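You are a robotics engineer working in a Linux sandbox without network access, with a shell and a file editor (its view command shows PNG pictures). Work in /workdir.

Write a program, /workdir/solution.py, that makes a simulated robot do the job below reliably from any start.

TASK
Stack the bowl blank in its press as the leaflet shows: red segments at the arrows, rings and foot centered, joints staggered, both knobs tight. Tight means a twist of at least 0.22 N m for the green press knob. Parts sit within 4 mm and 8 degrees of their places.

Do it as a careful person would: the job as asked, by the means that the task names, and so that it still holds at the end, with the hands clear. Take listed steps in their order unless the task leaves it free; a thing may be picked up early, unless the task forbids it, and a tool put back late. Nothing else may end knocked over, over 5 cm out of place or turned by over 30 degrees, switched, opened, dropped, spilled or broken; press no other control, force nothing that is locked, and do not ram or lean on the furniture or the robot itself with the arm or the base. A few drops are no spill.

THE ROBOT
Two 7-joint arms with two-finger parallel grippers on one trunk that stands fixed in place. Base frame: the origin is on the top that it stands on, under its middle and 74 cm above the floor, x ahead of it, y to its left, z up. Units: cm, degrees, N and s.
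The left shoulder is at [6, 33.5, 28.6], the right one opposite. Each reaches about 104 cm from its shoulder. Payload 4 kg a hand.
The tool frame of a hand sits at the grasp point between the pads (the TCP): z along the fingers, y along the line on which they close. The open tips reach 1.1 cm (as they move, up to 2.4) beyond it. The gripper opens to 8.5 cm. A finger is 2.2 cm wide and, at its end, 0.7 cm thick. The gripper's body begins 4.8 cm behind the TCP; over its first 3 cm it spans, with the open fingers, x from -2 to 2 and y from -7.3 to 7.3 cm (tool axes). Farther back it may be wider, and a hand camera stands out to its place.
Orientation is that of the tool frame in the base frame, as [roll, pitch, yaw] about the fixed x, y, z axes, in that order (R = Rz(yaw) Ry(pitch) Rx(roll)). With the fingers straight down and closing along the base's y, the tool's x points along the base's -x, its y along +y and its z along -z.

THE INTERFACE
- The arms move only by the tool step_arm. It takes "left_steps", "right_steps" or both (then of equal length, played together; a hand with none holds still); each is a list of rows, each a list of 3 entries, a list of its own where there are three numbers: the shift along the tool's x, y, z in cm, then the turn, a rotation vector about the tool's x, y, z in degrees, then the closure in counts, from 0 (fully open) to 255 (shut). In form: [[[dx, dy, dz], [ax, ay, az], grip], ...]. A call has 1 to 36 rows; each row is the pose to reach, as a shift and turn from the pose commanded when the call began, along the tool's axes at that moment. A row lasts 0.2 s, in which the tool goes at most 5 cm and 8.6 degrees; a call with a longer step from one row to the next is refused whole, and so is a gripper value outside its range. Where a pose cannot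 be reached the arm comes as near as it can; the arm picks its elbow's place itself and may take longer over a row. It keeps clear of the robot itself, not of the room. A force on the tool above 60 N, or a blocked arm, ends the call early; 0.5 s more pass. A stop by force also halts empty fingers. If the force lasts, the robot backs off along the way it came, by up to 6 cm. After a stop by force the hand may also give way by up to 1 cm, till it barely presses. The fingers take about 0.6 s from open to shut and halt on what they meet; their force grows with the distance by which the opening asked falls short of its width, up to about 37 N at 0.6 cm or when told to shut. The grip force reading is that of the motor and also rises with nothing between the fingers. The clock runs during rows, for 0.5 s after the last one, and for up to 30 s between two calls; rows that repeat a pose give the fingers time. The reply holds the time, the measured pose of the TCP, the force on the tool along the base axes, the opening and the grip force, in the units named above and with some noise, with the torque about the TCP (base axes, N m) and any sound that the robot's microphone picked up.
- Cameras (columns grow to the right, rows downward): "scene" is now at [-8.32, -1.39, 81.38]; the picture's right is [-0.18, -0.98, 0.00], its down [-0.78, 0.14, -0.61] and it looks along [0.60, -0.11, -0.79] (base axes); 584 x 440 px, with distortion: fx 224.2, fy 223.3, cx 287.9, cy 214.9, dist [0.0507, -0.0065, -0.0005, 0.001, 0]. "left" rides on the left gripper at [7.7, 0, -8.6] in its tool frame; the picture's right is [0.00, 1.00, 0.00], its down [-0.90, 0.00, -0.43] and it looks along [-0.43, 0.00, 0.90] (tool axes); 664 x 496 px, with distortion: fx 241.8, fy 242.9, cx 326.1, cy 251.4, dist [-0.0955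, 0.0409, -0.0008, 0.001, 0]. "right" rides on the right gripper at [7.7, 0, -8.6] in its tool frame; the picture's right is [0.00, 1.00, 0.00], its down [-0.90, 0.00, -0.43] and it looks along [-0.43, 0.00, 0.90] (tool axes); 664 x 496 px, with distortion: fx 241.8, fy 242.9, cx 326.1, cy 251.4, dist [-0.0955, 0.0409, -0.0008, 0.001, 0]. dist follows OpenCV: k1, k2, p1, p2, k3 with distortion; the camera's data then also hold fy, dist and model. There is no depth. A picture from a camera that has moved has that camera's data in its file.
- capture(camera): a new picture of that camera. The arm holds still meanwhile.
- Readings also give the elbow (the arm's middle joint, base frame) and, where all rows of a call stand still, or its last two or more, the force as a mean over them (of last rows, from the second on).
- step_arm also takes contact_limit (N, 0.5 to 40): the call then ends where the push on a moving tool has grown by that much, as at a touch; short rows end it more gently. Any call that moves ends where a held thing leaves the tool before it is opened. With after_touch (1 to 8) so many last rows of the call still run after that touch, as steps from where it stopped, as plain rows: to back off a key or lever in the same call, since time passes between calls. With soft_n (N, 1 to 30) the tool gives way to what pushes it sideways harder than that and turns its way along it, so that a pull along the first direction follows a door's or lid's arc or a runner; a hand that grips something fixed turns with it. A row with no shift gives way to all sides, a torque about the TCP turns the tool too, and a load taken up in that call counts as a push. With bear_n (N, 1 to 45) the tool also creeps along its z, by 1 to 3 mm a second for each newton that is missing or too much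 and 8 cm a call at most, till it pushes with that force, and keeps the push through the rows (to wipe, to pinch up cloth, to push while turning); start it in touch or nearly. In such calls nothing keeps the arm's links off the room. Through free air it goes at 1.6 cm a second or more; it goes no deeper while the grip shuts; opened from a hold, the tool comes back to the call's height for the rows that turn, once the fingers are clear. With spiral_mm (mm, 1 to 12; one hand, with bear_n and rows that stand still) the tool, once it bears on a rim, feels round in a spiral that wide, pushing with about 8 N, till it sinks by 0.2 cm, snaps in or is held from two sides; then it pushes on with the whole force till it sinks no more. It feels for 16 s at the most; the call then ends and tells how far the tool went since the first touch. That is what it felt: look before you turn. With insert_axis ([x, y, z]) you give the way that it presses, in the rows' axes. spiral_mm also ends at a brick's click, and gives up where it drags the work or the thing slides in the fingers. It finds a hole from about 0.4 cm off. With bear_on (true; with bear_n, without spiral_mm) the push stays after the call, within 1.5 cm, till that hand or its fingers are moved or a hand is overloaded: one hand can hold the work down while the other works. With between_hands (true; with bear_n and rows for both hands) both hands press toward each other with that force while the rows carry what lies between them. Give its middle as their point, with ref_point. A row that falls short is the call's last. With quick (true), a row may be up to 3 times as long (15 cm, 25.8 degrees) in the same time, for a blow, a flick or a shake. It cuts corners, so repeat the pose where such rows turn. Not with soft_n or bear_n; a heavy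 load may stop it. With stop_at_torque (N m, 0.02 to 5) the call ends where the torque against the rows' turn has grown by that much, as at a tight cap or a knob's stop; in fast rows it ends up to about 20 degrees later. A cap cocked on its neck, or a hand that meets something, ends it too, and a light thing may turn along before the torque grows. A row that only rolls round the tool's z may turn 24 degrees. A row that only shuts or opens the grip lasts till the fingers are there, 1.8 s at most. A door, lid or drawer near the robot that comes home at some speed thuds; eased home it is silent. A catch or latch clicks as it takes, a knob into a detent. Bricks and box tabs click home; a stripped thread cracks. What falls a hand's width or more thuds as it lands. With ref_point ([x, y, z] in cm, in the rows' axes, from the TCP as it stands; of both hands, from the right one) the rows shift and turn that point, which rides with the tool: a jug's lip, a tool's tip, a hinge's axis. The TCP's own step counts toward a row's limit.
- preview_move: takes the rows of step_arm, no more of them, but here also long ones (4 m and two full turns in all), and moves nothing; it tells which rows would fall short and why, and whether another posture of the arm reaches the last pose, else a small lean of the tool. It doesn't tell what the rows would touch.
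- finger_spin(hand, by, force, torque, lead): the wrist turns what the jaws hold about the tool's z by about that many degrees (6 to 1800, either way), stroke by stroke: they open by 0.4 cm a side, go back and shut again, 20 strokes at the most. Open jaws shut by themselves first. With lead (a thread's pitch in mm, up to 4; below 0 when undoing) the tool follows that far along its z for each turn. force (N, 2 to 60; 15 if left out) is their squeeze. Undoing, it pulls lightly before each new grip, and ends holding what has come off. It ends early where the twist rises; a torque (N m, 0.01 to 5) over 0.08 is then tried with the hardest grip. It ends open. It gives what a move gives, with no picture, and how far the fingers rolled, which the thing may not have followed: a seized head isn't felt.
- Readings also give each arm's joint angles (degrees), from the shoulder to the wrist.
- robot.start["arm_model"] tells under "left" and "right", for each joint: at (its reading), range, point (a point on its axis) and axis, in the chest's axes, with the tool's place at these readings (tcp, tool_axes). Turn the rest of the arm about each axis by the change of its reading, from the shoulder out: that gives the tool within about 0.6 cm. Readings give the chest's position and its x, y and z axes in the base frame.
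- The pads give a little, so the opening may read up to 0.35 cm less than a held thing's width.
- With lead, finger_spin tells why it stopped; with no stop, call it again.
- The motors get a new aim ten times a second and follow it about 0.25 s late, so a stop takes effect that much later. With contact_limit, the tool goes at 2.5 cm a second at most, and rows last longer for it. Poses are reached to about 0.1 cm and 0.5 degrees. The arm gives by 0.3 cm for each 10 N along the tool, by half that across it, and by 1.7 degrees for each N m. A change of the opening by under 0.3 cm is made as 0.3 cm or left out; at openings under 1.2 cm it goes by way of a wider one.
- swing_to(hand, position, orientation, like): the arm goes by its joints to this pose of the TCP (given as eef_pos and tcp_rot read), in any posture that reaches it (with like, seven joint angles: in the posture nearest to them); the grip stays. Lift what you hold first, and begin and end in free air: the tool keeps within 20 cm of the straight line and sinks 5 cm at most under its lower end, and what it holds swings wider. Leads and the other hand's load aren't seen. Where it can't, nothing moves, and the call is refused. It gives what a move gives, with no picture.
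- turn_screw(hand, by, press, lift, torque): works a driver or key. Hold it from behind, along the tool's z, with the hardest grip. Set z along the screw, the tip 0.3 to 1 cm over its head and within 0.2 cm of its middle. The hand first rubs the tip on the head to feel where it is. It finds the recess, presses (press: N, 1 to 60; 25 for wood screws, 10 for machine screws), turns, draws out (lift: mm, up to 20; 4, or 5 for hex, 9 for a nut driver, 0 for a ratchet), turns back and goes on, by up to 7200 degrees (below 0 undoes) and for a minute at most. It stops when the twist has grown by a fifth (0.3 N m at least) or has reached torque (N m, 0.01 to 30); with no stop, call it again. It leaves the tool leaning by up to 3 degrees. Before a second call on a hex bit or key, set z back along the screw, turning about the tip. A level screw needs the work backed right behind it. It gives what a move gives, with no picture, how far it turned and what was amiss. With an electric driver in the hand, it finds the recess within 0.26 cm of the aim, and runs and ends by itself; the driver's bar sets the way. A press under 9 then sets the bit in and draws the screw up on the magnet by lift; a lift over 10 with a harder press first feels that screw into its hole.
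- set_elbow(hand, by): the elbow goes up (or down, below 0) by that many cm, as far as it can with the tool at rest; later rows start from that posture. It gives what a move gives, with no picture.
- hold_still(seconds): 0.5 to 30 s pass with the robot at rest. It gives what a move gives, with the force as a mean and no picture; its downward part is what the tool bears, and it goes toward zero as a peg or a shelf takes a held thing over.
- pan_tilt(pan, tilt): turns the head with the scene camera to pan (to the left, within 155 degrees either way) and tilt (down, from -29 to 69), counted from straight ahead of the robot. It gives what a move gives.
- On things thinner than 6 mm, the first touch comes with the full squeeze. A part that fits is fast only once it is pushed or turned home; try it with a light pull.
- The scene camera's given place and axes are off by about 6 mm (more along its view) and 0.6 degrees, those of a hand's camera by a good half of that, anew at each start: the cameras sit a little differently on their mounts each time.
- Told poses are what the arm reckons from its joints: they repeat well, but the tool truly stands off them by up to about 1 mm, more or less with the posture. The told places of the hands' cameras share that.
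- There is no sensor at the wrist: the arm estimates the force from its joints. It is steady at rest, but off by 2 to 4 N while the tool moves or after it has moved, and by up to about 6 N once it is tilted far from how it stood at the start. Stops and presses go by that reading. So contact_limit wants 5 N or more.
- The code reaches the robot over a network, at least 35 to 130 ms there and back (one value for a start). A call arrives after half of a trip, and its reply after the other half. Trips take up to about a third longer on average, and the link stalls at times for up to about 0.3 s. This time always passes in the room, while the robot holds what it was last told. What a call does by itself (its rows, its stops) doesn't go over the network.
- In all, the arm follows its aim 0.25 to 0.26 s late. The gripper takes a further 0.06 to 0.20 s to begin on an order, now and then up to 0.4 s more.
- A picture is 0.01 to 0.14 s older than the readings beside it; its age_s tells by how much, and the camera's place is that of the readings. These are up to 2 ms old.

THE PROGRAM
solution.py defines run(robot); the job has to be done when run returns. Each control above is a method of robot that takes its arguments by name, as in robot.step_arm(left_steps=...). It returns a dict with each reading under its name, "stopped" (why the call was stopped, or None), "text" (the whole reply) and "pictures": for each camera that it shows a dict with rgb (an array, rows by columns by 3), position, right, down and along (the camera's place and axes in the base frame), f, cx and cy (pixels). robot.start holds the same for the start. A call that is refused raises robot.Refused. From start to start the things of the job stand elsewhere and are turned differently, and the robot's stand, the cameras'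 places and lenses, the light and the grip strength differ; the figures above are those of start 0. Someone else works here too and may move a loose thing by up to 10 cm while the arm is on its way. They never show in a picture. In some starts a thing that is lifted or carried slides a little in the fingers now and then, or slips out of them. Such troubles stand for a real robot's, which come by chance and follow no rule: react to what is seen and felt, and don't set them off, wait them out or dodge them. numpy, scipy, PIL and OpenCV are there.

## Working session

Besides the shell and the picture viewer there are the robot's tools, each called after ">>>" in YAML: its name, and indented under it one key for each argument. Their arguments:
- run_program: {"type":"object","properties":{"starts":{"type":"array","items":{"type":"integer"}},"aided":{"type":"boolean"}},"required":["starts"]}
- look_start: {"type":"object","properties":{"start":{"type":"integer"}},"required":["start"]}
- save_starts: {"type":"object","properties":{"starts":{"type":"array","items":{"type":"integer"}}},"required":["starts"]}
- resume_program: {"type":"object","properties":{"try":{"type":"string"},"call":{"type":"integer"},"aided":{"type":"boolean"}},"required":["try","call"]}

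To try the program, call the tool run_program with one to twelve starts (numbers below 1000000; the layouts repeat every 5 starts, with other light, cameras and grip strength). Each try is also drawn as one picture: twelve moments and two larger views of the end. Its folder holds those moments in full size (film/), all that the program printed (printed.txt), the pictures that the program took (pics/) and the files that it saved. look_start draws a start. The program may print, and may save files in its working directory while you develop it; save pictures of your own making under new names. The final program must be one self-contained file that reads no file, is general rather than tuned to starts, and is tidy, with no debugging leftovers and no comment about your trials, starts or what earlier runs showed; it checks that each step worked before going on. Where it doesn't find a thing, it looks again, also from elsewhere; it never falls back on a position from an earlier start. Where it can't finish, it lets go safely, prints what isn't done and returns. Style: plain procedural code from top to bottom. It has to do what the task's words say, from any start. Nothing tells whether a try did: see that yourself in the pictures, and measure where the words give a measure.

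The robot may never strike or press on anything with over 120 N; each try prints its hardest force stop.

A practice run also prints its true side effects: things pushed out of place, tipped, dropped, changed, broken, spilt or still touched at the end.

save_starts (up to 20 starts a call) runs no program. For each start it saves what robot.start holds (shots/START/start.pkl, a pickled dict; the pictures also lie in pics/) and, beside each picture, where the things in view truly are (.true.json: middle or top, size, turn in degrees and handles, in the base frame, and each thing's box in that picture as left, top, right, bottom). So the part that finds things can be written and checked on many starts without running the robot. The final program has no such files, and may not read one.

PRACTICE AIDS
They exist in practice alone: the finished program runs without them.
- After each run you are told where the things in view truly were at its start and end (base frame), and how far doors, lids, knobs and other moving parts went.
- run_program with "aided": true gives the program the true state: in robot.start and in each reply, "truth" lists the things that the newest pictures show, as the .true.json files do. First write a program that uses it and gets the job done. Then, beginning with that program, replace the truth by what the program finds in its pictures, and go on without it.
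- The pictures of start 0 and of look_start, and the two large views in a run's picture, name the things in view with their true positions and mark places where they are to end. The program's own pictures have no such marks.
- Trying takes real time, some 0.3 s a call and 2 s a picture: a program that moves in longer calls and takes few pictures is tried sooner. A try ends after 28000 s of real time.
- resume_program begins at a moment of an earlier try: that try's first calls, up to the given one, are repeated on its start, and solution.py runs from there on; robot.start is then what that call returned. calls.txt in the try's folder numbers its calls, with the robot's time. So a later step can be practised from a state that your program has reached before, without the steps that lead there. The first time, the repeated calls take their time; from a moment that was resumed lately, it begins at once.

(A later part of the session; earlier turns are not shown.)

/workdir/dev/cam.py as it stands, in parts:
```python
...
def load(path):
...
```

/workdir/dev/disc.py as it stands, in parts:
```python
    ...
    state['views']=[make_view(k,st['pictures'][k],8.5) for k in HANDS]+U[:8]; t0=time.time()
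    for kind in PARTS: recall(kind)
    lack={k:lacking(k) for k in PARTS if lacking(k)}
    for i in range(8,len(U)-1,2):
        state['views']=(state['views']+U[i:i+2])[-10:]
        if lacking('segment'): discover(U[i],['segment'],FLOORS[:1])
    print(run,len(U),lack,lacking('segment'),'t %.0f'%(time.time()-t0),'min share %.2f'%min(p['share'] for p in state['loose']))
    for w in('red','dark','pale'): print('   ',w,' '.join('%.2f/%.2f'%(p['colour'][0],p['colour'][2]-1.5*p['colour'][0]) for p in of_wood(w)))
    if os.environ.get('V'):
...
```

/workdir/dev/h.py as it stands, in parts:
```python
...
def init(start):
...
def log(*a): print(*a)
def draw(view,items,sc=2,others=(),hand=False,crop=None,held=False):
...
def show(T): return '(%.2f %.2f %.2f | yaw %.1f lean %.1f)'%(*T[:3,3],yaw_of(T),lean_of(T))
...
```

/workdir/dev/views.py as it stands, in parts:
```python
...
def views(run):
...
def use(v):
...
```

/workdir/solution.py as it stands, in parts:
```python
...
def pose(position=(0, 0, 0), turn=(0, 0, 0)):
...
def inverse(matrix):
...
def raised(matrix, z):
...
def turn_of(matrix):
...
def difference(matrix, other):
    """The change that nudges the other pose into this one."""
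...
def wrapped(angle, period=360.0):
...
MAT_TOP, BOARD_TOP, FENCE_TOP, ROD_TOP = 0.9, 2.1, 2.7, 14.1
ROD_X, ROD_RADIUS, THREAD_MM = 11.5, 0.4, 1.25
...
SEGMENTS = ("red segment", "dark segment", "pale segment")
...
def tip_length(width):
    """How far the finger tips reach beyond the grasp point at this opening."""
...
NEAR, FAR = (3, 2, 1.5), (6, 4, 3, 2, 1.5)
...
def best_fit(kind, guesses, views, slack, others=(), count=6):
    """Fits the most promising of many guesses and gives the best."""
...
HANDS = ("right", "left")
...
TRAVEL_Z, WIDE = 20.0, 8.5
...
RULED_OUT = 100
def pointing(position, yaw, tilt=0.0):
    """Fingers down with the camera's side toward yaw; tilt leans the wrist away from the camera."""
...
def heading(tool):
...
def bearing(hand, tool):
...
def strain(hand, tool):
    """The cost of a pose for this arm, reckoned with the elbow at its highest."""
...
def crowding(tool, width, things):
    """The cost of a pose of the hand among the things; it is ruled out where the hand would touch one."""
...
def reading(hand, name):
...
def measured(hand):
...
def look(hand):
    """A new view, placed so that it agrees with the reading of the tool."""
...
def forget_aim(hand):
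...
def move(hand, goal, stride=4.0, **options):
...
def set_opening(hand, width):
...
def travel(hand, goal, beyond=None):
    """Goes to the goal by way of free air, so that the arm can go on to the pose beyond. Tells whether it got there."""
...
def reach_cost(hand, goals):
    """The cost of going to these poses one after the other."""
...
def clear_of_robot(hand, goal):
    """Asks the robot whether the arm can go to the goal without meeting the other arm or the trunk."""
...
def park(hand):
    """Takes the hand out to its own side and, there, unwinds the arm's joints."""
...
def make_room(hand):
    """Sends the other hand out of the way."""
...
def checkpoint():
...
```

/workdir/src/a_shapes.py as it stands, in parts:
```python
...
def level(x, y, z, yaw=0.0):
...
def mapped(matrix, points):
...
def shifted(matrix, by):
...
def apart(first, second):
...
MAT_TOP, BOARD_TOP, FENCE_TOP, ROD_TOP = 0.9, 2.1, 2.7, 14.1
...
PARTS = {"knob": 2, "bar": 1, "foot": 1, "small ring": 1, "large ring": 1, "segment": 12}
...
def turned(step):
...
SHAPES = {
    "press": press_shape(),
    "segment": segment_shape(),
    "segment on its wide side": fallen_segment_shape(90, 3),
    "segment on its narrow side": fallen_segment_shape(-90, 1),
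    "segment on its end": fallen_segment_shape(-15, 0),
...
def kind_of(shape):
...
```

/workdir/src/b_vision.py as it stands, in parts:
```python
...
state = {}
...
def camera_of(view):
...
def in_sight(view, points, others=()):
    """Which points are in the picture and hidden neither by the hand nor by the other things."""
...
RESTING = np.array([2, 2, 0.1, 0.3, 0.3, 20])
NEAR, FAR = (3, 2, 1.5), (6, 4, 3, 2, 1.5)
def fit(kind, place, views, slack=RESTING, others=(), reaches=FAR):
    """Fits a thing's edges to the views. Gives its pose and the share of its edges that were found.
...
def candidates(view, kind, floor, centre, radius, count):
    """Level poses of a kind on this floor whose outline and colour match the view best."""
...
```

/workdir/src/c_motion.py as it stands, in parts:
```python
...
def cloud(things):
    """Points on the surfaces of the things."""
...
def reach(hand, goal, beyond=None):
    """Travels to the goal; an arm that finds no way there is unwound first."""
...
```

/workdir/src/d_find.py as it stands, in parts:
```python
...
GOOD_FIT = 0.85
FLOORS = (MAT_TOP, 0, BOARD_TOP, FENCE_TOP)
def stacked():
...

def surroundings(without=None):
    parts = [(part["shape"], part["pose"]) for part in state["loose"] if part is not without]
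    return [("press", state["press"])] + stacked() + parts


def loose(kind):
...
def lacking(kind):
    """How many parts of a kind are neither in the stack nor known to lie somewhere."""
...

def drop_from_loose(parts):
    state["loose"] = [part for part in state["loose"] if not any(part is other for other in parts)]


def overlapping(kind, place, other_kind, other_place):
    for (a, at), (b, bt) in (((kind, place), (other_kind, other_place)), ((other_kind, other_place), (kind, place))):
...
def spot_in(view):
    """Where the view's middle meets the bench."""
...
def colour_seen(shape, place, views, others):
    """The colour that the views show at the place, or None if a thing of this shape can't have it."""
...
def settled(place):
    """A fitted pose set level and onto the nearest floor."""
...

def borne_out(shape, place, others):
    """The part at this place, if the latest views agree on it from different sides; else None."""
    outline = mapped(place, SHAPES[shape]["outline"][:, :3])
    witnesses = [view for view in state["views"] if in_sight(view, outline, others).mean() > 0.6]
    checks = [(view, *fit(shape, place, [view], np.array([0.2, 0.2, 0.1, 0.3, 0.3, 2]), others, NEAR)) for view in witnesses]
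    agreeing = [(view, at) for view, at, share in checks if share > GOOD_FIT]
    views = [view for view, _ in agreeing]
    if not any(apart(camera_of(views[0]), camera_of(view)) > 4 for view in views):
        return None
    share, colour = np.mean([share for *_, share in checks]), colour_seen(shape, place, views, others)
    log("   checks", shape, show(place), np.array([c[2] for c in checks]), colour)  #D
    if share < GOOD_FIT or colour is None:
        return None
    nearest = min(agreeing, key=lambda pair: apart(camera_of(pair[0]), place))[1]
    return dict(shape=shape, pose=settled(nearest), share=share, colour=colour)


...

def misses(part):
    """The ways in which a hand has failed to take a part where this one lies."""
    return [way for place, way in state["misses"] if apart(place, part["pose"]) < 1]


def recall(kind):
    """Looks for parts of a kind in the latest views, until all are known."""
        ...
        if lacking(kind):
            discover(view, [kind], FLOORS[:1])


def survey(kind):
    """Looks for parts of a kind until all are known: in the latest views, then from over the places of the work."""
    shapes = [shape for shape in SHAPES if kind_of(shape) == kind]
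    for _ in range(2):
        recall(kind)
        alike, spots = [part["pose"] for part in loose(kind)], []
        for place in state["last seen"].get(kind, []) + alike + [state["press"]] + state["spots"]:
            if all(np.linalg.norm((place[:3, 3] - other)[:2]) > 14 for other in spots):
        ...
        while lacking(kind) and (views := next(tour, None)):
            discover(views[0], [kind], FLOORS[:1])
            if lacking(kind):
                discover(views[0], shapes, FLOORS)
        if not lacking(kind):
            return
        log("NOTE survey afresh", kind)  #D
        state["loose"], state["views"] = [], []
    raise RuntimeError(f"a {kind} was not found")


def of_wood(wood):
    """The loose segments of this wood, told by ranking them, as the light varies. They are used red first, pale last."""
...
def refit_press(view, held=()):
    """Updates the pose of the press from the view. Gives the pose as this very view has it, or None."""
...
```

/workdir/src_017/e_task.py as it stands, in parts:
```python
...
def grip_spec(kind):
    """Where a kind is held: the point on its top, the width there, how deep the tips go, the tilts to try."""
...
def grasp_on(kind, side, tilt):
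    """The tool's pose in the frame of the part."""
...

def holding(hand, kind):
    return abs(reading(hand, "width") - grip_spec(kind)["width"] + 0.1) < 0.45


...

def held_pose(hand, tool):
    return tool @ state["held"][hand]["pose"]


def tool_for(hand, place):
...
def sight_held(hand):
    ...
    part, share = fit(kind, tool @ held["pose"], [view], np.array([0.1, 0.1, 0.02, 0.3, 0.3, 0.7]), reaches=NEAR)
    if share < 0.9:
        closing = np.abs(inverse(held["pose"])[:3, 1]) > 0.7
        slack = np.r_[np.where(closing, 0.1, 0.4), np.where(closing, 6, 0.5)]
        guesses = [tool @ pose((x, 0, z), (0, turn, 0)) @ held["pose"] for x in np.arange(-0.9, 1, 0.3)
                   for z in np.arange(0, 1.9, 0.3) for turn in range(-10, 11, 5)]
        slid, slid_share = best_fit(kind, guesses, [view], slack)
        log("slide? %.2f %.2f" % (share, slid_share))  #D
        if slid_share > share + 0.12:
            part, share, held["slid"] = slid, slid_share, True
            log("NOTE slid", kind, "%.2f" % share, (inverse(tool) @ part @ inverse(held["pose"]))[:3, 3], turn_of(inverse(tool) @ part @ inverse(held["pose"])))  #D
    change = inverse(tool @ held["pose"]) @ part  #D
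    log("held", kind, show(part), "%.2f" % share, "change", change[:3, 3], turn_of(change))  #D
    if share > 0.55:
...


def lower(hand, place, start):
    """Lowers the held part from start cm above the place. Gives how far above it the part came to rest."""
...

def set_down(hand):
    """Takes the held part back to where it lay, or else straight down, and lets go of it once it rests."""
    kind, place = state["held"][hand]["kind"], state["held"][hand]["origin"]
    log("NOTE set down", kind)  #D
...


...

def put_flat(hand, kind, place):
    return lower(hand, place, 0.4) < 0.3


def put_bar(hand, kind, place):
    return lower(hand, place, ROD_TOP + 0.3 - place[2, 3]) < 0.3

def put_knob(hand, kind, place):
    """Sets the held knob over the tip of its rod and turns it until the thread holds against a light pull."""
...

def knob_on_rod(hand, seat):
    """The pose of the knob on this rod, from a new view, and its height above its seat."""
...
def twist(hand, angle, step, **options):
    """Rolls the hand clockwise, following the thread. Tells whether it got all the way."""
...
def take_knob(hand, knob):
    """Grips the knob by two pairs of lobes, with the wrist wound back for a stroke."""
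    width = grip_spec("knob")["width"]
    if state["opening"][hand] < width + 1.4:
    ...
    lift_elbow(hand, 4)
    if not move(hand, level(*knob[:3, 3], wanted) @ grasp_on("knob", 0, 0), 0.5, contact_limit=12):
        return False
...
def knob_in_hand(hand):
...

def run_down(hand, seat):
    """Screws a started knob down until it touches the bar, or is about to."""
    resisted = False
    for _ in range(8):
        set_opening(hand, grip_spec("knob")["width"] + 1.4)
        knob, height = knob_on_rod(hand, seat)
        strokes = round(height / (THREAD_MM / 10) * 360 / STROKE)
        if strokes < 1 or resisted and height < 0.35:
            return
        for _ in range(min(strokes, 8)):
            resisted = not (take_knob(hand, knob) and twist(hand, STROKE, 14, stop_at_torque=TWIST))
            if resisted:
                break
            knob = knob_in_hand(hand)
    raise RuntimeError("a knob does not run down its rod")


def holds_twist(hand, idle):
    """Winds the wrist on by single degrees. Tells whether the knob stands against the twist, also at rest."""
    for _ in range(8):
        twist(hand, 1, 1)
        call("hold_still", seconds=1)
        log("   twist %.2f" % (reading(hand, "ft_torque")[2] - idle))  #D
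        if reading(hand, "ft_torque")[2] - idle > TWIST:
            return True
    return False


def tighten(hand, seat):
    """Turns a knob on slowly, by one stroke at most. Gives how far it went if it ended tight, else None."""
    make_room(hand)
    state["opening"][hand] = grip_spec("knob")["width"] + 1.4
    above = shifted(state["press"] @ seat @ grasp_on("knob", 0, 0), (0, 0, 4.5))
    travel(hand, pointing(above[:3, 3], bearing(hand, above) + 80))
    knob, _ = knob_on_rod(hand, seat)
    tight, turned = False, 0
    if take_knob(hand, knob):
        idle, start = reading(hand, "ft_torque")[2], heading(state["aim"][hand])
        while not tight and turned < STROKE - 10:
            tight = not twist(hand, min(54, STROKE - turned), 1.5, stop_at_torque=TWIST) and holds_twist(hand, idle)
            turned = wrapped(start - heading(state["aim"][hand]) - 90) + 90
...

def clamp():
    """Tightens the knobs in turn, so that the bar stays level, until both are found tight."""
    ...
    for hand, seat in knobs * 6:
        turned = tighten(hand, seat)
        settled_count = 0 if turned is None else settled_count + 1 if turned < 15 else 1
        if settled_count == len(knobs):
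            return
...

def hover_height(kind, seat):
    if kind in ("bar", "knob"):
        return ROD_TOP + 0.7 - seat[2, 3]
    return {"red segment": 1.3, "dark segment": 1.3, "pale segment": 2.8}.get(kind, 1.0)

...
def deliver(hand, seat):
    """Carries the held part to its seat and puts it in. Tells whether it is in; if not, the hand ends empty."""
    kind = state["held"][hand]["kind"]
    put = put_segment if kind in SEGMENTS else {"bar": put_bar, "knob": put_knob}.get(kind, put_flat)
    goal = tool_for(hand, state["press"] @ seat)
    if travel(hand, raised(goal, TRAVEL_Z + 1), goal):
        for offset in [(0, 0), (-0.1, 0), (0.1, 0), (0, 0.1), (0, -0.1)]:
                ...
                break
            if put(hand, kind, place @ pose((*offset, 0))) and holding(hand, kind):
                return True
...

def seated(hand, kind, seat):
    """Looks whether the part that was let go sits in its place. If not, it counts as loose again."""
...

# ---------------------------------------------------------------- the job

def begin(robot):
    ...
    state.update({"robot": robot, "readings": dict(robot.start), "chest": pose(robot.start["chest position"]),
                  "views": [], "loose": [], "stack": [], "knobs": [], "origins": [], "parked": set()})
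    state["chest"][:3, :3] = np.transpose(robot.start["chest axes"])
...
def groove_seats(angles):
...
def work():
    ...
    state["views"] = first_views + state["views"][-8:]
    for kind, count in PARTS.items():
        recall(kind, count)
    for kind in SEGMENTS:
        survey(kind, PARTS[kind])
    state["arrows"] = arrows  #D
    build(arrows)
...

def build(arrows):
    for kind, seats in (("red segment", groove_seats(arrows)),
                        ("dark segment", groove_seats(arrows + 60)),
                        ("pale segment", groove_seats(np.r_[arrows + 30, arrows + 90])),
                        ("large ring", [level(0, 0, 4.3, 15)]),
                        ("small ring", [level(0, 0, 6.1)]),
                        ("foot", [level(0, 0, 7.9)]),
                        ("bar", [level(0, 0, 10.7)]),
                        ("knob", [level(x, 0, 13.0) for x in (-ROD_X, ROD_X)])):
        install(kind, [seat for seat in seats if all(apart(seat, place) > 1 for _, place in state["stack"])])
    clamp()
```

```bash
cd /workdir && cat > dev/phantom.py <<'EOF'
from views import *
import re, views as vw
h.log=lambda *a:None
h.GOOD_FIT=0.62
for run in sys.argv[1:]:
    V=views(run); L=open(f'/workdir/runs/{run}/log.txt').read()
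    first=int(re.search(r'\[(\d+) \d+s\] +(try|PLAN)',L)[1]); nxt=min(c for c in V if c>first)
    U=[use(v) for c,v in V.items() if c<=first]; use(V[nxt])
    for v in V.values(): state['mount'][v['hand']]=v['mount']; state['tint'][v['hand']]=v['tint']
    state['views']=U[-4:]; t0=time.time(); out=[]
    real=surroundings()
    for u in U[-2:]:
        for shape in [k for k in SHAPES if k!='press']:
            for floor in (0.9,0,2.1):
                for g in candidates(u,shape,floor,spot_in(u),40,26 if 'segment' in shape else 4):
                    hit=[k for k,p in real if overlapping(shape,g,k,p)]
                    if hit and not (hit[0]=='segment' and shape.startswith('segment ')): continue
                    p,sh=fit(shape,g,[u],others=real[:1],reaches=NEAR)
                    if sh>0.55:
                        b=borne_out(shape,p,real[:1])
                        if b: out.append((round(b['share'],2),shape,hit[:1],show(b['pose'])))
    print(run,'t %.0f'%(time.time()-t0)); [print('   ',*o) for o in sorted(out,reverse=True)[:5]]
EOF
cd dev && (python3 phantom.py 017_start8 017_start10 017_start12 > /tmp/a.txt 2>&1 & python3 phantom.py 017_start9 017_start11 017_start13 > /tmp/b.txt 2>&1; wait); cat /tmp/a.txt /tmp/b.txt
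```

```text
017_start8 t 94
    0.86 segment on its narrow side ['segment'] (18.46 -30.21 0.00 | yaw -130.3 lean 0.0)
    0.82 segment on its narrow side ['segment'] (18.59 -29.68 2.10 | yaw 50.3 lean 0.0)
    0.82 segment on its narrow side ['segment'] (13.88 -25.60 0.00 | yaw 41.2 lean 0.0)
    0.78 segment on its wide side ['segment'] (13.76 -25.70 0.00 | yaw 40.3 lean 0.0)
    0.77 segment on its narrow side ['segment'] (23.11 -34.14 2.10 | yaw 47.2 lean 0.0)
017_start10 t 86
    0.84 segment on its narrow side ['segment'] (27.91 -30.12 2.10 | yaw 40.7 lean 0.0)
    0.82 segment on its narrow side ['segment'] (27.67 -30.32 2.10 | yaw 40.7 lean 0.0)
    0.79 segment on its wide side [] (1.25 -40.03 0.90 | yaw 14.6 lean 0.0)
    0.78 segment on its narrow side ['segment'] (18.08 -30.38 0.00 | yaw -131.5 lean 0.0)
    0.76 segment on its wide side ['segment'] (27.92 -30.11 2.10 | yaw 40.8 lean 0.0)
017_start12 t 81
    0.91 knob [] (8.42 -19.94 0.90 | yaw 42.2 lean 0.0)
    0.85 segment on its narrow side ['segment'] (24.45 -35.26 2.10 | yaw -132.2 lean 0.0)
    0.78 segment on its wide side ['segment'] (24.44 -35.25 2.10 | yaw 47.9 lean 0.0)
    0.78 segment on its wide side ['segment'] (24.41 -35.26 2.10 | yaw 48.1 lean 0.0)
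    0.76 segment on its wide side ['segment'] (15.20 -26.26 2.10 | yaw 41.3 lean 0.0)
017_start9 t 96
    0.88 segment on its narrow side ['segment'] (18.15 -30.70 0.00 | yaw -130.4 lean 0.0)
    0.83 segment on its narrow side ['segment'] (18.74 -29.65 2.10 | yaw 49.9 lean 0.0)
    0.83 segment on its narrow side ['segment'] (18.28 -30.15 2.10 | yaw 49.0 lean 0.0)
    0.82 segment on its wide side ['segment'] (18.29 -30.12 2.10 | yaw -130.0 lean 0.0)
    0.82 segment on its narrow side ['segment'] (13.78 -25.78 0.00 | yaw 42.0 lean 0.0)
017_start11 t 87
    0.89 segment on its wide side ['segment'] (14.06 -25.67 2.10 | yaw 41.6 lean 0.0)
    0.84 segment on its narrow side ['segment'] (14.30 -25.47 2.10 | yaw 40.6 lean 0.0)
    0.82 segment on its narrow side ['segment'] (13.60 -25.54 0.00 | yaw 40.9 lean 0.0)
    0.8 segment on its narrow side ['segment'] (18.14 -30.58 0.00 | yaw -131.3 lean 0.0)
    0.79 segment on its wide side ['segment'] (22.88 -34.73 2.10 | yaw 47.1 lean 0.0)
017_start13 t 71
    0.69 segment on its wide side ['segment'] (18.26 -30.38 0.90 | yaw 50.2 lean 0.0)
    0.68 segment on its wide side ['segment'] (23.91 -34.39 2.10 | yaw 47.7 lean 0.0)
    0.68 segment on its narrow side ['segment'] (23.77 -34.60 2.10 | yaw 49.9 lean 0.0)
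    0.67 segment on its wide side ['segment'] (23.87 -34.48 2.10 | yaw 47.9 lean 0.0)
    0.66 segment on its wide side ['segment'] (13.48 -25.81 0.90 | yaw -137.8 lean 0.0)
```

```bash
cd /workdir && python3 - <<'EOF'
p='src/d_find.py'; s=open(p).read()
a=s.index('def borne_out('); b=s.index('def misses(')
s=s[:a]+'''def on_best_floor(shape, place, views, others, reaches):
    """Fits a part on its floor and, if that fits poorly, on the other floors along the first view's line of sight."""
    slack = RESTING * (1, 1, 0.3, 1, 1, 1)
    place, share = fit(shape, place, views, slack, others, reaches)
    if share > 0.92:
        return place, share
    sight = camera_of(views[0])[:3, 3] - mapped(place, (0, 0, SHAPES[shape]["height"]))
    fits = [fit(shape, shifted(place, sight * (floor - place[2, 3]) / sight[2]), views, slack, others, reaches)
            for floor in FLOORS]
    log("  floors", shape, show(place), "%.2f" % share, np.array([f[1] for f in fits]))  #D
    return max(fits + [(place, share + 0.05)], key=lambda f: f[1])


def borne_out(shape, place, first, others, least):
    """The part that the first view shows at this place, if other recent views agree on it; else None."""
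    outline = mapped(place, SHAPES[shape]["outline"][:, :3])
    witnesses = [view for view in state["views"] if view is not first and in_sight(view, outline, others).mean() > 0.6]
    place, _ = on_best_floor(shape, place, [first] + witnesses, others, NEAR)
    checks = [(view, *fit(shape, place, [view], np.array([0.2, 0.2, 0.1, 0.3, 0.3, 2]), others, NEAR))
              for view in [first] + witnesses]
    agreeing = [(view, at) for view, at, share in checks if share > least]
    views = [view for view, _ in agreeing]
    if not any(apart(camera_of(views[0]), camera_of(view)) > 4 for view in views):
        return None
    share, colour = np.mean([share for *_, share in checks]), colour_seen(shape, place, views, others)
    log("   checks", shape, show(place), np.array([c[2] for c in checks]), colour)  #D
    if share < least or colour is None:
        return None
    nearest = min(agreeing, key=lambda pair: apart(camera_of(pair[0]), place))[1]
    return dict(shape=shape, pose=settled(nearest), share=share - 0.04 * (shape not in PARTS), colour=colour)


def discover(views, shapes, least=GOOD_FIT):
    """Adds the parts of these shapes, all of one kind, that the views show and others bear out, to the loose ones."""
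    def free(shape, place):
        return not any(overlapping(shape, place, *thing) for thing in surroundings()[1:])

    kind, fixed, finds = kind_of(shapes[0]), [("press", state["press"])] + stacked(), []
    for view, shape in itertools.product(views, shapes):
        for guess in candidates(view, shape, MAT_TOP, spot_in(view), 40, 2 + 2 * PARTS[kind]):
            if free(shape, guess):
                place, share = fit(shape, guess, [view], reaches=NEAR)
                finds.append(share > least - 0.1 and borne_out(shape, place, view, fixed, least))
    for part in sorted(filter(None, finds), key=lambda part: -part["share"]):
        if free(part["shape"], part["pose"]) and not overlapping(part["shape"], part["pose"], *fixed[0]) and len(misses(part)) < 4:
            state["loose"].append(part)
            log("found", part["shape"], show(part["pose"]), "%.2f" % part["share"], part["colour"])  #D
    if lacking(kind) < 0:
        log("NOTE too many", kind, [(show(part["pose"]), part["share"]) for part in sorted(loose(kind), key=lambda part: part["share"])[:-lacking(kind)]])  #D
        drop_from_loose(sorted(loose(kind), key=lambda part: part["share"])[:-lacking(kind)])


'''+s[b:]
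s=s.replace("discover(view, [kind], FLOORS[:1])\n\n\ndef survey","discover([view], [kind])\n\n\ndef survey")
s=s.replace('''    for _ in range(2):
        recall(kind)
''','''    for least in (GOOD_FIT, GOOD_FIT - 0.07):
        recall(kind)
''')
s=s.replace('''            discover(views[0], [kind], FLOORS[:1])
            if lacking(kind):
                discover(views[0], shapes, FLOORS)
''','''            discover(views, shapes, least)
''')
open(p,'w').write(s)
p='dev/disc.py'; s=open(p).read()
s=s.replace("discover(U[i],['segment'],FLOORS[:1])","discover(U[i:i+2],[k for k in SHAPES if 'segment' in k])")
s=s.replace("    for w in(","    print('   odd:',[(p['shape'],show(p['pose']),round(p['share'],2)) for p in state['loose'] if p['shape'] not in PARTS or p['pose'][2,3]!=0.9])\n    for w in(")
open(p,'w').write(s)
EOF
grep -n "NOTE\|look" runs/017_start14/log.txt | sed -n '/LOST/,$p' | cut -c1-120 | head -24
cd dev && (python3 disc.py 017_start8 017_start9 017_start10 017_start11 > /tmp/a.txt 2>&1 & python3 disc.py 017_start12 017_start13 017_start14 017_start17 > /tmp/b.txt 2>&1; wait); cat /tmp/a.txt /tmp/b.txt | grep -v "^    \(red\|dark\|pale\)"
```

```text
215:[106 229s] NOTE LOST dark segment (36.15 -5.94 20.58 | yaw 49.7 lean 179.8) heard: thud | stopped in row 11 (left ha
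218:[109 233s] look left 1.6
220:[111 234s] look left 1.6
223:[114 240s] look left 1.6
225:[116 241s] look left 1.6
228:[119 247s] look left 1.6
230:[121 248s] look left 1.6
233:[124 258s] look left 1.6
235:[126 260s] look left 1.6
238:[129 266s] look left 1.6
240:[131 267s] look left 1.6
243:[134 273s] look left 1.6
245:[136 274s] look left 1.6
249:[140 286s] look left 1.6
251:[142 287s] look left 1.6
257:[147 304s] look right 8.5
259:[149 305s] look right 8.5
262:[152 314s] look right 8.5
264:[154 316s] look right 8.5
272:[161 336s] look left 1.6
274:[163 338s] look left 1.6
281:[169 358s] look right 8.5
283:[171 359s] look right 8.5
286:[174 369s] look right 8.5
017_start8 10 {'segment': 1} 0 t 54 min share 0.90
   odd: []
017_start9 10 {'segment': 3} 0 t 47 min share 0.94
   odd: []
017_start10 10 {'knob': 1, 'segment': 3} 1 t 47 min share 0.86
   odd: []
017_start11 10 {'knob': 1, 'segment': 1} 0 t 54 min share 0.87
   odd: []
017_start12 10 {'knob': 1, 'bar': 1, 'segment': 3} 0 t 67 min share 0.93
   odd: []
017_start13 10 {} 0 t 27 min share 0.91
   odd: []
017_start14 14 {'knob': 1, 'segment': 5} 0 t 73 min share 0.86
   odd: []
017_start17 10 {'knob': 1, 'bar': 1, 'segment': 5} 0 t 63 min share 0.89
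   odd: []
```

```bash
cd /workdir/dev && cat > fallen.py <<'EOF'
from views import *
V=views('017_start14')
def lg(*a):
    if 'floors' not in str(a[0]): print(*a)
h.log=lg
cs=[c for c in V if c>106][:12]; print(cs)
st=pickle.load(open(f'/workdir/shots/14/start.pkl','rb')); init(st)
U=[use(V[c]) for c in cs]; use(V[cs[0]]); state['views']=[]
print(lacking('segment'))
for i in range(0,12,2):
    state['views']=(state['views']+U[i:i+2])[-10:]; t0=time.time(); print('stop',i,spot_in(U[i]))
    discover(U[i:i+2],[k for k in SHAPES if 'segment' in k]); print('t',time.time()-t0)
    if not lacking('segment'):
        p=state['loose'][-1]; cv2.imwrite('../v/a.png',np.hstack([cv2.resize(draw(u,[(p['shape'],p['pose'])],8,crop=14),(450,450)) for u in U[i:i+2]])); break
EOF
python3 fallen.py; tail -5 ../runs/017_start14/printed.txt | cut -c1-200
```

```text
[109, 111, 114, 116, 119, 121, 124, 126, 129, 131, 134, 136]
1
stop 0 [37.31 -6.65  0.  ]
   checks segment on its narrow side (47.00 -13.92 -0.00 | yaw -106.3 lean 0.0) [1. 1.] [ 0.23 -0.16  4.82]
   checks segment on its narrow side (48.98 -2.73 -0.00 | yaw -137.2 lean 0.1) [1. 1.] [ 0.06 -0.12  5.35]
   checks segment on its narrow side (47.00 -13.92 -0.00 | yaw 73.7 lean 0.0) [1. 1.] [ 0.23 -0.16  4.82]
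found segment on its narrow side (47.01 -13.91 0.00 | yaw -106.3 lean 0.0) 0.96 [ 0.23 -0.16  4.82]
t 8.010919332504272
NOTE swing right [-10.8  20.6   7.4  75.   -2.6  84.5   2.7] 
PLACED dark segment 1.00 error [ 0.04  0.    0.08 -0.01 -0.07  0.02]
NOTE swing right [-11.3  20.8   6.4  74.7  -2.   84.7   2.5] 
PLACED dark segment 1.00 error [ 0.06  0.04 -0.01 -0.06 -0.02 -0.61]
Not finished: a dark segment was not found.
```

View /workdir/v/a.png

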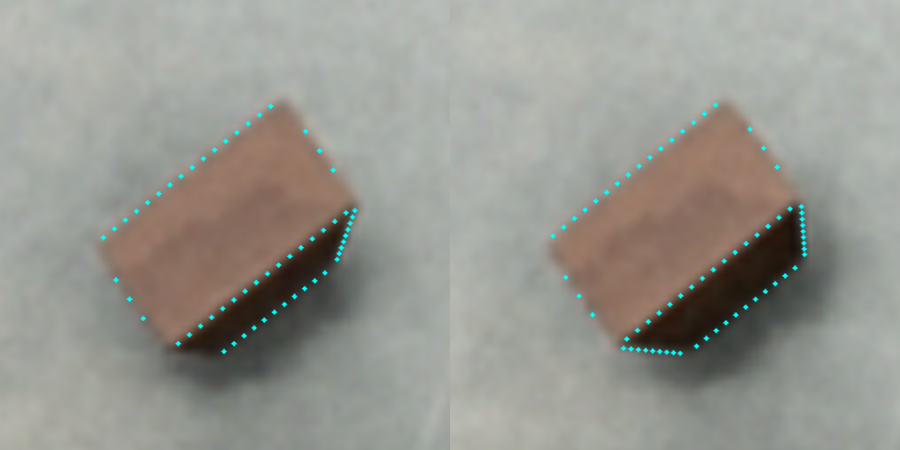

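```bash
cd /workdir/dev && cat > t1.py <<'EOF'
from views import *
V=views('017_start14'); u=use(V[109])
im=draw(u,[('segment on its narrow side',level(48.98,-2.73,0,-137.2))],5,others=[('press',state['press'])],crop=70)
cv2.imwrite('../v/a.png',im)
EOF
python3 t1.py
```

```text
(no output)
```

View /workdir/v/a.png

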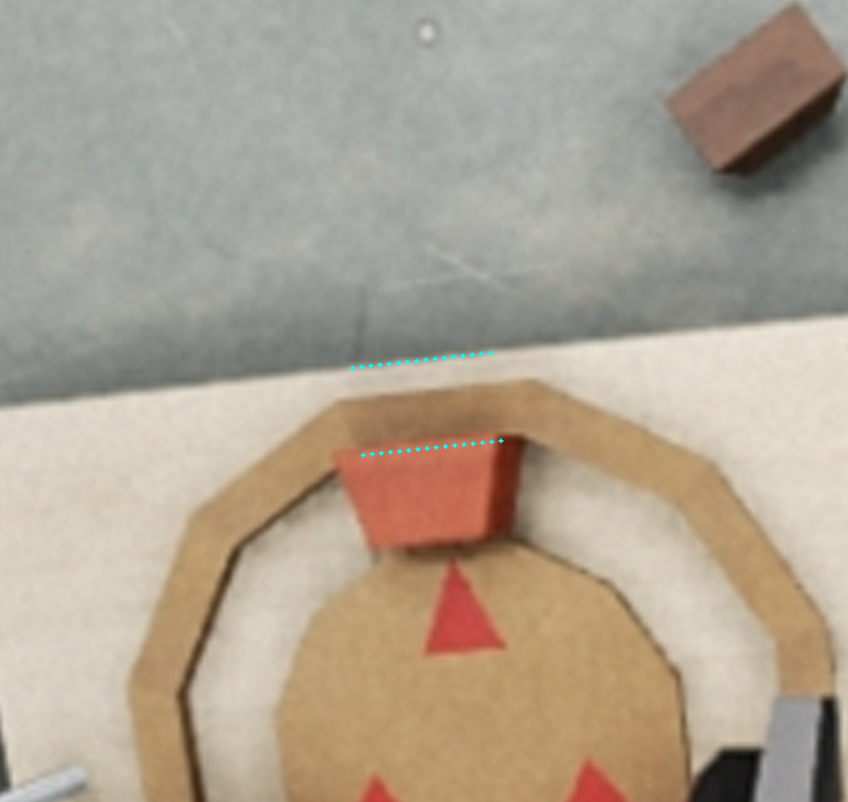

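```bash
cd /workdir && python3 - <<'EOF'
p='src/d_find.py'; s=open(p).read()
s=s.replace('''def surroundings(without=None):
    parts = [(part["shape"], part["pose"]) for part in state["loose"] if part is not without]
    return [("press", state["press"])] + stacked() + parts
''','''def loose_but(parts):
    return [part for part in state["loose"] if not any(part is other for other in parts)]


def surroundings(*without):
    return [("press", state["press"])] + stacked() + [(part["shape"], part["pose"]) for part in loose_but(without)]
''')
s=s.replace('''def drop_from_loose(parts):
    state["loose"] = [part for part in state["loose"] if not any(part is other for other in parts)]


''','')
a=s.index('def discover('); b=s.index('def recall(')
s=s[:a]+'''def discover(views, shapes, least=GOOD_FIT):
    """Adds the parts of these shapes, all of one kind, that the views show and others bear out, to the loose ones."""
    def free(shape, place, things):
        return not any(overlapping(shape, place, *thing) for thing in things)

    kind, fixed, finds = kind_of(shapes[0]), [("press", state["press"])] + stacked(), []
    for view, shape in itertools.product(views, shapes):
        guesses = candidates(view, shape, MAT_TOP, spot_in(view), 40, 2 + 2 * PARTS[kind])
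        for guess in guesses + candidates(view, shape, BOARD_TOP, state["press"][:3, 3], 15, 1 + PARTS[kind]):
            if free(shape, guess, surroundings()):
                place, share = fit(shape, guess, [view], others=fixed, reaches=NEAR)
                finds.append(share > least - 0.1 and borne_out(shape, place, view, fixed, least))
    for part in sorted(filter(None, finds), key=lambda part: -part["share"]):
        if free(part["shape"], part["pose"], surroundings()) and len(misses(part)) < 4:
            state["loose"].append(part)
            log("found", part["shape"], show(part["pose"]), "%.2f" % part["share"], part["colour"])  #D
    surplus = sorted(loose(kind), key=lambda part: part["share"])[:max(0, -lacking(kind))]
    if surplus: log("NOTE too many", kind, [(show(part["pose"]), part["share"]) for part in surplus])  #D
    state["loose"] = loose_but(surplus)


def misses(part):
    """The poses in which a hand has failed to take a part where this one lies."""
    return [tool for place, tool in state["misses"] if apart(place, part["pose"]) < 1]


'''+s[b:]
s=s.replace('''+ [state["press"]] + state["spots"]:''','''+ [state["press"]] + [spot for _, spot in state["spots"]]:''')
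s=s.replace('''        if not lacking(kind):
            return
''','''        if not lacking(kind):
            state["spots"] += [(kind, part["pose"]) for part in loose(kind) if part["pose"][2, 3] < BOARD_TOP
                               and all(apart(part["pose"], spot) > 3 for _, spot in state["spots"])]
            return
''')
open(p,'w').write(s)

p='src/e_task.py'; s=open(p).read()
a=s.index('def held_pose(')
head='''

# ---------------------------------------------------------------- choosing how to hold a part

def grips(point, width, depth, sides, tilts):
    """Ways to hold a part across this width, with the tips so deep below the point. Earlier tilts are better."""
    result = []
    for side, (rank, tilt) in itertools.product(sides, enumerate(tilts)):
        lean = np.radians(abs(tilt))
        back = tip_length(width) + (1.1 * np.sin(lean) - depth) / np.cos(lean)
        result.append(dict(tool=pointing(point, side, tilt) @ pose((0, 0, -back)), width=width, cost=0.5 * rank))
    return result


# The grips by which parts go into the press, and further ones by which they may be moved about on the bench.
GRIPS = {
    "segment": grips((0, 0, 2.2), 2.4, 1.42, (90, -90), (30, 20, 10, 0, 40)),
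    "large ring": grips((5.9, 0, 1.8), 2.6, 1.6, (90, -90), (10, 0)),
    "small ring": grips((4.5, 0, 1.8), 3.0, 1.6, (90, -90), (10, 0)),
    "foot": grips((0, 0, 2.8), 4.4, 1.4, (0,), (10, 0, 20)),
    "bar": grips((0, 0, 2.2), 3.6, 2.0, (0,), (25, 35, 15)),
    "knob": grips((0, 0, 2.5), 3.75, 2.0, (0,), (0,)),
}
SLANTS = (0, 20, 35, 45, -20, -35, 55, -45)
ODD_GRIPS = {
    "segment": grips((0, 0, 1.15), 2.4, 0.78, (90, -90), SLANTS) + grips((0, 0, 1.15), 4.0, 0.78, (0, 180), SLANTS),
    "foot": grips((0, 0, 2.2), 4.4, 0.8, (0,), SLANTS),
    "bar": [grip for x in (0, -4, 4) for grip in grips((x, 0, 1.1), 3.6, 0.8, (0,), SLANTS[:5])],
    "knob": grips((0, 0, 2.5), 3.75, 2.0, (0,), SLANTS),
}


def hold_costs(places, choices, play, floor, things, avoid=(), roll=None):
    """The cost of holding a part: by hand, by grip, and by which of the places it is taken to have."""
    points, costs = cloud(things), np.zeros((len(HANDS), len(choices), len(places)))
    for g, p in np.ndindex(costs.shape[1:]):
        tool = places[p] @ choices[g]["tool"]
        for h, hand in enumerate(HANDS):
            costs[h, g, p] = (strain(hand, tool) + 0.5 * strain(hand, raised(tool, TRAVEL_Z))
                              + 0.002 * abs(wrapped(heading(tool) - heading(state["aim"][hand])))
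                              + (0 if roll is None else 0.05 * abs(wrapped(heading(tool) - bearing(hand, tool) - roll))))
        if costs[:, g, p].min() < RULED_OUT:
            costs[:, g, p] += (crowding(tool, choices[g]["width"] + play, points, floor)
                               + RULED_OUT * any(np.linalg.norm(difference(tool, other)) < 7 for other in avoid))
    return costs


def best_choice(costs):
    """The part, goal, hand and grip to use next: the hardest pair of the best matching of parts to goals."""
    least = costs.min((2, 3)).clip(None, RULED_OUT)
    pairs = [pair for pair in zip(*linear_sum_assignment(least)) if least[pair] < RULED_OUT]
    if not pairs:
        return None
    i, j = max(pairs, key=lambda pair: least[pair] + least[:, pair[1]].min())
    return i, j, *np.unravel_index(costs[i, j].argmin(), costs.shape[2:])


def plan(parts, goals, choices, roll=None):
    """Chooses a part, a goal, a hand and a grip that the arm can carry out, or gives None.

    Each goal is a list of poses, any of which will do. The fingers open less only where room is short.
    """
    puts = [hold_costs(goal, choices, 0.8, goal[0][2, 3], surroundings(*parts), roll=roll) for goal in goals]
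    for play in (1.3, 0.7) if parts else ():
        picks = [hold_costs([part["pose"] @ alike for alike in SHAPES[part["shape"]]["alike"]], choices, play,
                            part["pose"][2, 3], surroundings(part), misses(part)) for part in parts]
        further = np.zeros((len(parts), len(goals), 1, 1)) + [
            [grip["cost"] + 2 * (hand in state["parked"]) for grip in choices] for hand in HANDS]
        rehearsed = set()
        while choice := best_choice(further + [[pick.min(2) + put.min(2) for put in puts] for pick in picks]):
            i, j, h, g = choice
            p, q = picks[i][h, g].argmin(), puts[j][h, g].argmin()
            grasp = SHAPES[parts[i]["shape"]]["alike"][p] @ choices[g]["tool"]
            if choice not in rehearsed:
                rehearsed.add(choice)
                further[choice] += max(0, reach_cost(HANDS[h], [parts[i]["pose"] @ grasp, goals[j][q] @ choices[g]["tool"]]) - 3)
                log("  try", parts[i]["shape"], show(parts[i]["pose"]), show(goals[j][q]), HANDS[h], g, "cost %.1f %.1f further %.1f" % (picks[i][h, g, p], puts[j][h, g, q], further[choice]))  #D
                continue
            make_room(HANDS[h])
            if clear_of_robot(HANDS[h], parts[i]["pose"] @ grasp):
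                log("PLAN", parts[i]["shape"], show(parts[i]["pose"]), show(goals[j][q]), HANDS[h], g, play, "cost %.1f %.1f further %.1f" % (picks[i][h, g, p], puts[j][h, g, q], further[choice]), len(rehearsed))  #D
                return dict(part=parts[i], index=j, goal=goals[j][q], hand=HANDS[h], grip=choices[g], grasp=grasp, play=play)
            picks[i][h, g, p] = RULED_OUT
            rehearsed -= {(i, other, h, g) for other in range(len(goals))}
    return None


# ---------------------------------------------------------------- picking and placing

HOVER_FIT = 0.72


def lost_at(kind, place):
    """Notes where a search for the kind should begin; older views no longer count."""
    state["last seen"][kind], state["views"] = [place], []


def holding(hand):
    return abs(reading(hand, "width") - state["held"][hand]["width"] + 0.1) < 0.45


def let_go(hand, play=0.8):
    held = state["held"].pop(hand, None)
    set_opening(hand, min(WIDE, (held["width"] if held else reading(hand, "width")) + play))
    move(hand, shifted(state["aim"][hand], (0, 0, 5)), 1.5)


def sight_loose(hand, part):
    """The pose of a loose part as seen from close by. None if it isn't there."""
    view, shape, others = look(hand), part["shape"], surroundings(part)
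    place, share = on_best_floor(shape, part["pose"], [view], others, FAR)
    log("pick", shape, show(place), "%.2f" % share, "moved", place[:3, 3] - part["pose"][:3, 3])  #D
    return settled(place) if share > HOVER_FIT and colour_seen(shape, place, [view], others) is not None else None


def pick(job):
    """Takes a loose part. Tells whether the hand now holds it."""
    hand, part, grasp, grip = job["hand"], job["part"], job["grasp"], job["grip"]
    kind, tool, rise = kind_of(part["shape"]), part["pose"] @ grasp, SHAPES[part["shape"]]["height"] + 0.5
    state["opening"][hand] = grip["width"] + job["play"]
    state["misses"].append((part["pose"], tool))
    if not reach(hand, shifted(tool, (0, 0, rise + 1.3)), tool):
        return False
    place = sight_loose(hand, part)
    state["loose"] = loose_but([part])
    lost_at(kind, part["pose"])
    if place is None:
        log("NOTE not there", kind, show(part["pose"]))  #D
        return False
    move(hand, shifted(place @ grasp, (0, 0, rise)), touching=True)
    state["held"][hand] = dict(kind=kind, width=grip["width"], pose=inverse(grip["tool"]), slid=False,
                               origin=place @ grasp @ inverse(grip["tool"]))
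    if move(hand, place @ grasp, 0.5, contact_limit=10):
        set_opening(hand, grip["width"] - 0.9)
        if holding(hand):
            state["misses"].pop()
            return True
    log("NOTE grasp failed", kind)  #D
    let_go(hand, job["play"])
    return False


'''
s=head+s[a:]
a=s.index('    if share < 0.9:\n        closing'); b=s.index('    change = inverse(tool @ held["pose"]) @ part  #D')
s=s[:a]+'''    closing = np.abs(inverse(held["pose"])[:3, 1]) > 0.7
    for turns, give in (((0,), 0.7), ((-10, -5, 0, 5, 10), 6)):
        if share < 0.88:
            guesses = [tool @ pose((x, 0, z), (0, turn, 0)) @ held["pose"]
                       for x in np.arange(-0.9, 1, 0.3) for z in np.arange(-0.3, 1.9, 0.3) for turn in turns]
            slid, slid_share = best_fit(kind, guesses, [view], np.r_[np.where(closing, 0.1, 0.4), np.where(closing, give, 0.5)])
            log("slide? %.2f %.2f" % (share, slid_share))  #D
            if slid_share > share + 0.12:
                part, share, held["slid"] = slid, slid_share, True
                log("NOTE slid", kind, "%.2f" % share, (inverse(tool) @ part @ inverse(held["pose"]))[:3, 3], turn_of(inverse(tool) @ part @ inverse(held["pose"])))  #D
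'''+s[b:]
a=s.index('def set_down('); b=s.index('def put_flat(')
s=s[:a]+'''def set_down(hand, place):
    """Takes the held part to this place, or else straight down, and lets go of it once it rests."""
    kind, goal = state["held"][hand]["kind"], tool_for(hand, place)
    log("NOTE set down", kind, show(place))  #D
    reach(hand, shifted(goal, (0, 0, 4.5)), goal)
    if holding(hand):
        move(hand, raised(state["aim"][hand], goal[2, 3] - 1.5), 0.25, touching=True, contact_limit=6)
    let_go(hand, 1.2)
    lost_at(kind, measured(hand))


def radius_of(kind):
    return np.linalg.norm(SHAPES[kind]["edges"][:, :2], axis=1).max()


def move_aside(part):
    """Sets a part that lies awkwardly upright on a free spot where one as large has lain. Tells whether it tried."""
    kind, points = kind_of(part["shape"]), cloud(surroundings(part))[:, :2]
    spots = [spot for other, spot in state["spots"] if radius_of(other) >= radius_of(kind) and apart(spot, part["pose"]) > 2
             and np.linalg.norm(points - spot[:2, 3], axis=1).min() > radius_of(kind) + 1.2]
    spots.sort(key=lambda spot: min(strain(hand, pointing(spot[:3, 3], bearing(hand, pointing(spot[:3, 3], 0)))) for hand in HANDS))
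    goals = [[spot @ turn for turn in turned(30)] for spot in spots[:3]]
    job = goals and plan([part], goals, GRIPS[kind] + ODD_GRIPS.get(kind, []))
    log("NOTE move aside", part["shape"], show(part["pose"]), len(spots), bool(job))  #D
    if job and pick(job):
        set_down(job["hand"], job["goal"])
        state["misses"] = []
    return bool(job)


def clear_the_way(parts):
    """Moves one of these parts aside or, if none can be taken, a loose thing that lies next to one."""
    def distance(other):
        return min(apart(other["pose"], part["pose"]) - radius_of(part["shape"]) for part in parts) - radius_of(other["shape"])

    for hand in HANDS:
        park(hand)
    neighbours = sorted((other for other in loose_but(parts) if distance(other) < 3), key=distance)
    if not any(move_aside(part) for part in parts + neighbours):
        state["loose"], state["views"], state["misses"] = [], [], []


def put_segment(hand, place):
    """Brings a held segment into the groove from outside, like a wedge between its neighbours."""
    outside = tool_for(hand, place @ pose((0.35, 0, 0)))
    move(hand, shifted(outside, (0, 0, 2.6)), touching=True)
    return move(hand, shifted(outside, (0, 0, 0.9)), 0.3, touching=True, contact_limit=7) and lower(hand, place, 0.9) < 0.3


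'''+s[b:]
s=s.replace('def put_flat(hand, kind, place)','def put_flat(hand, place)').replace('def put_bar(hand, kind, place)','def put_bar(hand, place)').replace('def put_knob(hand, kind, place)','def put_knob(hand, place)')
s=s.replace('''def knob_on_rod(hand, seat):''','''# ---------------------------------------------------------------- turning the knobs

KNOB_GRIP = GRIPS["knob"][0]
STROKE = 160
# The twist asked of a knob, in N m: the 0.22 of the task, and a margin for the error of the arm's estimate.
TWIST = 0.42


def knob_on_rod(hand, seat):''')
s=s.replace('grip_spec("knob")["width"]','KNOB_GRIP["width"]').replace('grasp_on("knob", 0, 0)','KNOB_GRIP["tool"]')
a=s.index('def run_down('); b=s.index('def clamp(')
s=s[:a]+'''def run_down(hand, seat):
    """Screws a started knob down until it touches the bar, or is about to."""
    resisted = False
    for _ in range(8):
        set_opening(hand, KNOB_GRIP["width"] + 1.4)
        knob, height = knob_on_rod(hand, seat)
        strokes = round(height / (THREAD_MM / 10) * 360 / STROKE)
        if strokes < 1 or resisted and height < 0.2:
            return
        for _ in range(min(strokes, 8)):
            resisted = not (take_knob(hand, knob) and twist(hand, STROKE, 14, stop_at_torque=0.55))
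            if resisted:
                break
            knob = knob_in_hand(hand)
    if height > 0.4:
        raise RuntimeError("a knob does not run down its rod")


def torque_after(hand, angle, **options):
    twist(hand, angle, 3, **options)
    return reading(hand, "ft_torque")[2]


def wind_up(hand, idle):
    """Turns a gripped knob on in short steps, by one stroke at most. Gives how far it went if it ended tight, else None.

    The torque reading errs anew with each step, so several are averaged. A knob that
    stands fast also shows in a wrist that lags behind, or in jaws that are pried open.
    """
    felt, start, width = [], heading(measured(hand)), reading(hand, "width")
    turned_by = 0
    while turned_by < STROKE - 12:
        easy = len(felt) > 2 and np.mean(felt[-4:]) < 0.22
        felt.append(torque_after(hand, 12 if easy else 3, stop_at_torque=0.7) - idle)
        turned_by = wrapped(start - heading(measured(hand)) - 90) + 90
        lag = wrapped(heading(measured(hand)) - heading(state["aim"][hand]))
        log("   twist %.0f T %.2f lag %.2f w %.2f" % (turned_by, felt[-1], lag, reading(hand, "width") - width), "STOP" if state["readings"]["stopped"] else "")  #D
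        if (any(np.mean(felt[-count:]) > TWIST + 0.4 / np.sqrt(count) for count in range(1, min(len(felt), 8) + 1))
                or lag > 2.3 or reading(hand, "width") > width + 0.11):
            return turned_by
    return None


def tighten(hand, seat):
    """Gives a knob one more stroke. Gives how far it went if it ended tight, else None."""
    make_room(hand)
    state["opening"][hand] = KNOB_GRIP["width"] + 1.4
    above = shifted(state["press"] @ seat @ KNOB_GRIP["tool"], (0, 0, 4.5))
    if not reach(hand, pointing(above[:3, 3], bearing(hand, above) + 80)):
        raise RuntimeError("a knob could not be reached")
    knob, _ = knob_on_rod(hand, seat)
    idles = [torque_after(hand, 3) for _ in range(6)]
    log("idle", np.array(idles))  #D
    turned_by = wind_up(hand, np.mean(idles)) if take_knob(hand, knob) else None
    log("tighten", turned_by)  #D
    forget_aim(hand)
    let_go(hand, 1.5)
    return turned_by


'''+s[b:]
s=s.replace('''        turned = tighten(hand, seat)
        settled_count = 0 if turned is None else settled_count + 1 if turned < 15 else 1
''','''        turned_by = tighten(hand, seat)
        settled_count = 0 if turned_by is None else settled_count + 1 if turned_by < 25 else 1
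''')
s=s.replace('''def hover_height(kind, seat):''','''# ---------------------------------------------------------------- building the stack

def hover_height(kind, seat):''')
s=s.replace('''{"red segment": 1.3, "dark segment": 1.3, "pale segment": 2.8}.get(kind, 1.0)''','''2.8 if kind == "segment" else 1.0''')
s=s.replace('holding(hand, kind)','holding(hand)')
s=s.replace('''put = put_segment if kind in SEGMENTS else {"bar": put_bar, "knob": put_knob}.get(kind, put_flat)''','''put = {"segment": put_segment, "bar": put_bar, "knob": put_knob}.get(kind, put_flat)''')
s=s.replace('''    if travel(hand, raised(goal, TRAVEL_Z + 1), goal):''','''    if reach(hand, raised(goal, TRAVEL_Z + 1), goal):''')
s=s.replace('put(hand, kind, place @','put(hand, place @')
s=s.replace('''        set_down(hand)
    else:
        log("NOTE LOST"''','''        set_down(hand, state["held"][hand]["origin"])
    else:
        log("NOTE LOST"''')
a=s.index('def seated('); b=s.index('# ---------------------------------------------------------------- the job')
s=s[:a]+'''def seated(hand, part, seat):
    """Looks whether the part that was let go sits in its place. If not, it counts as loose again."""
    view, kind = look(hand), part["shape"]
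    refit_press(view, [(kind, state["press"] @ seat)])
    place, share = fit(kind, state["press"] @ seat, [view], np.array([0.5, 0.5, 0.15, 2, 2, 5]), surroundings())
    error = difference(place, state["press"] @ seat)
    log("PLACED", kind, "%.2f" % share, "error", error)  #D
    if share > 0.6 and np.linalg.norm(error[:2]) < 0.3 and abs(error[2]) < 0.4 and np.linalg.norm(error[3:]) < 5:
        return True
    log("NOTE not seated", kind)  #D
    lost_at(kind, place)
    if share > 0.6:
        state["loose"].append(dict(part, pose=settled(place)))
    return False


def bring(job):
    """Carries out a job that ends at a seat in the press. Tells whether the part now sits there."""
    hand, kind, seat = job["hand"], job["part"]["shape"], inverse(state["press"]) @ job["goal"]
    if not (pick(job) and deliver(hand, seat)):
        return False
    if kind == "knob":
        del state["held"][hand]
        run_down(hand, seat)
        state["knobs"].append((hand, seat))
    let_go(hand)
    if kind != "knob" and not seated(hand, job["part"], seat):
        return False
    state["stack"].append((kind, seat))
    return True


def install(kind, seats, wood=None):
    """Brings one part of the kind to each of the seats, which are poses in the frame of the press."""
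    seats, setbacks = list(seats), 0
    seats = [seat for seat in seats if all(apart(seat, place) > 1 for _, place in state["stack"])]  #D
    while seats:
        if setbacks > 10:
            raise RuntimeError(f"a {kind} could not be brought to its place")
        survey(kind)
        parts = of_wood(wood) if wood else loose(kind)
        astray = [part for part in loose(kind) if part["shape"] != kind or part["pose"][2, 3] >= BOARD_TOP]
        goals = [[state["press"] @ seat @ alike for alike in SHAPES[kind]["alike"]] for seat in seats]
        job = None if astray else plan([part for part in parts if len(misses(part)) < 2], goals, GRIPS[kind],
                                       80 if kind == "knob" else None)
        if job is None:
            clear_the_way(astray or parts)
        if job and bring(job):
            seats.pop(job["index"])
            checkpoint()  #D
        else:
            setbacks += 1
        if job and np.abs(reading(job["hand"], "joint angles")[[2, 4]]).max() > 70:
            park(job["hand"])


'''+s[b:]
s=s.replace('''"knobs": [], "origins": [], "parked"''','''"knobs": [], "spots": [], "misses": [], "parked"''')
s=s.replace('''    for kind, count in PARTS.items():
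        recall(kind, count)
    for kind in SEGMENTS:
        survey(kind, PARTS[kind])
''','''    for kind in PARTS:
        recall(kind)
''')
s=s.replace('''                set_down(hand)
            else:
                let_go(hand, "knob", 1.4)''','''                set_down(hand, state["held"][hand]["origin"])
            else:
                let_go(hand, 1.4)''')
a=s.index('def build(')
s=s[:a]+'''def build(arrows):
    install("segment", groove_seats(arrows), "red")
    install("segment", groove_seats(arrows + 60), "dark")
    install("segment", groove_seats(np.r_[arrows + 30, arrows + 90]), "pale")
    install("large ring", [level(0, 0, 4.3, 15)])
    install("small ring", [level(0, 0, 6.1)])
    install("foot", [level(0, 0, 7.9)])
    install("bar", [level(0, 0, 10.7)])
    install("knob", [level(x, 0, 13.0) for x in (-ROD_X, ROD_X)])
    clamp()
'''
open(p,'w').write(s)
EOF
python3 dev/build.py && python3 -m pyflakes solution.py 2>&1 | head; grep -n "grip_spec\|grasp_on\|SEGMENTS\|balked\|origins\|drop_from" src/*.py
```

```text
1612 lines
python3.13: No module named pyflakes
```

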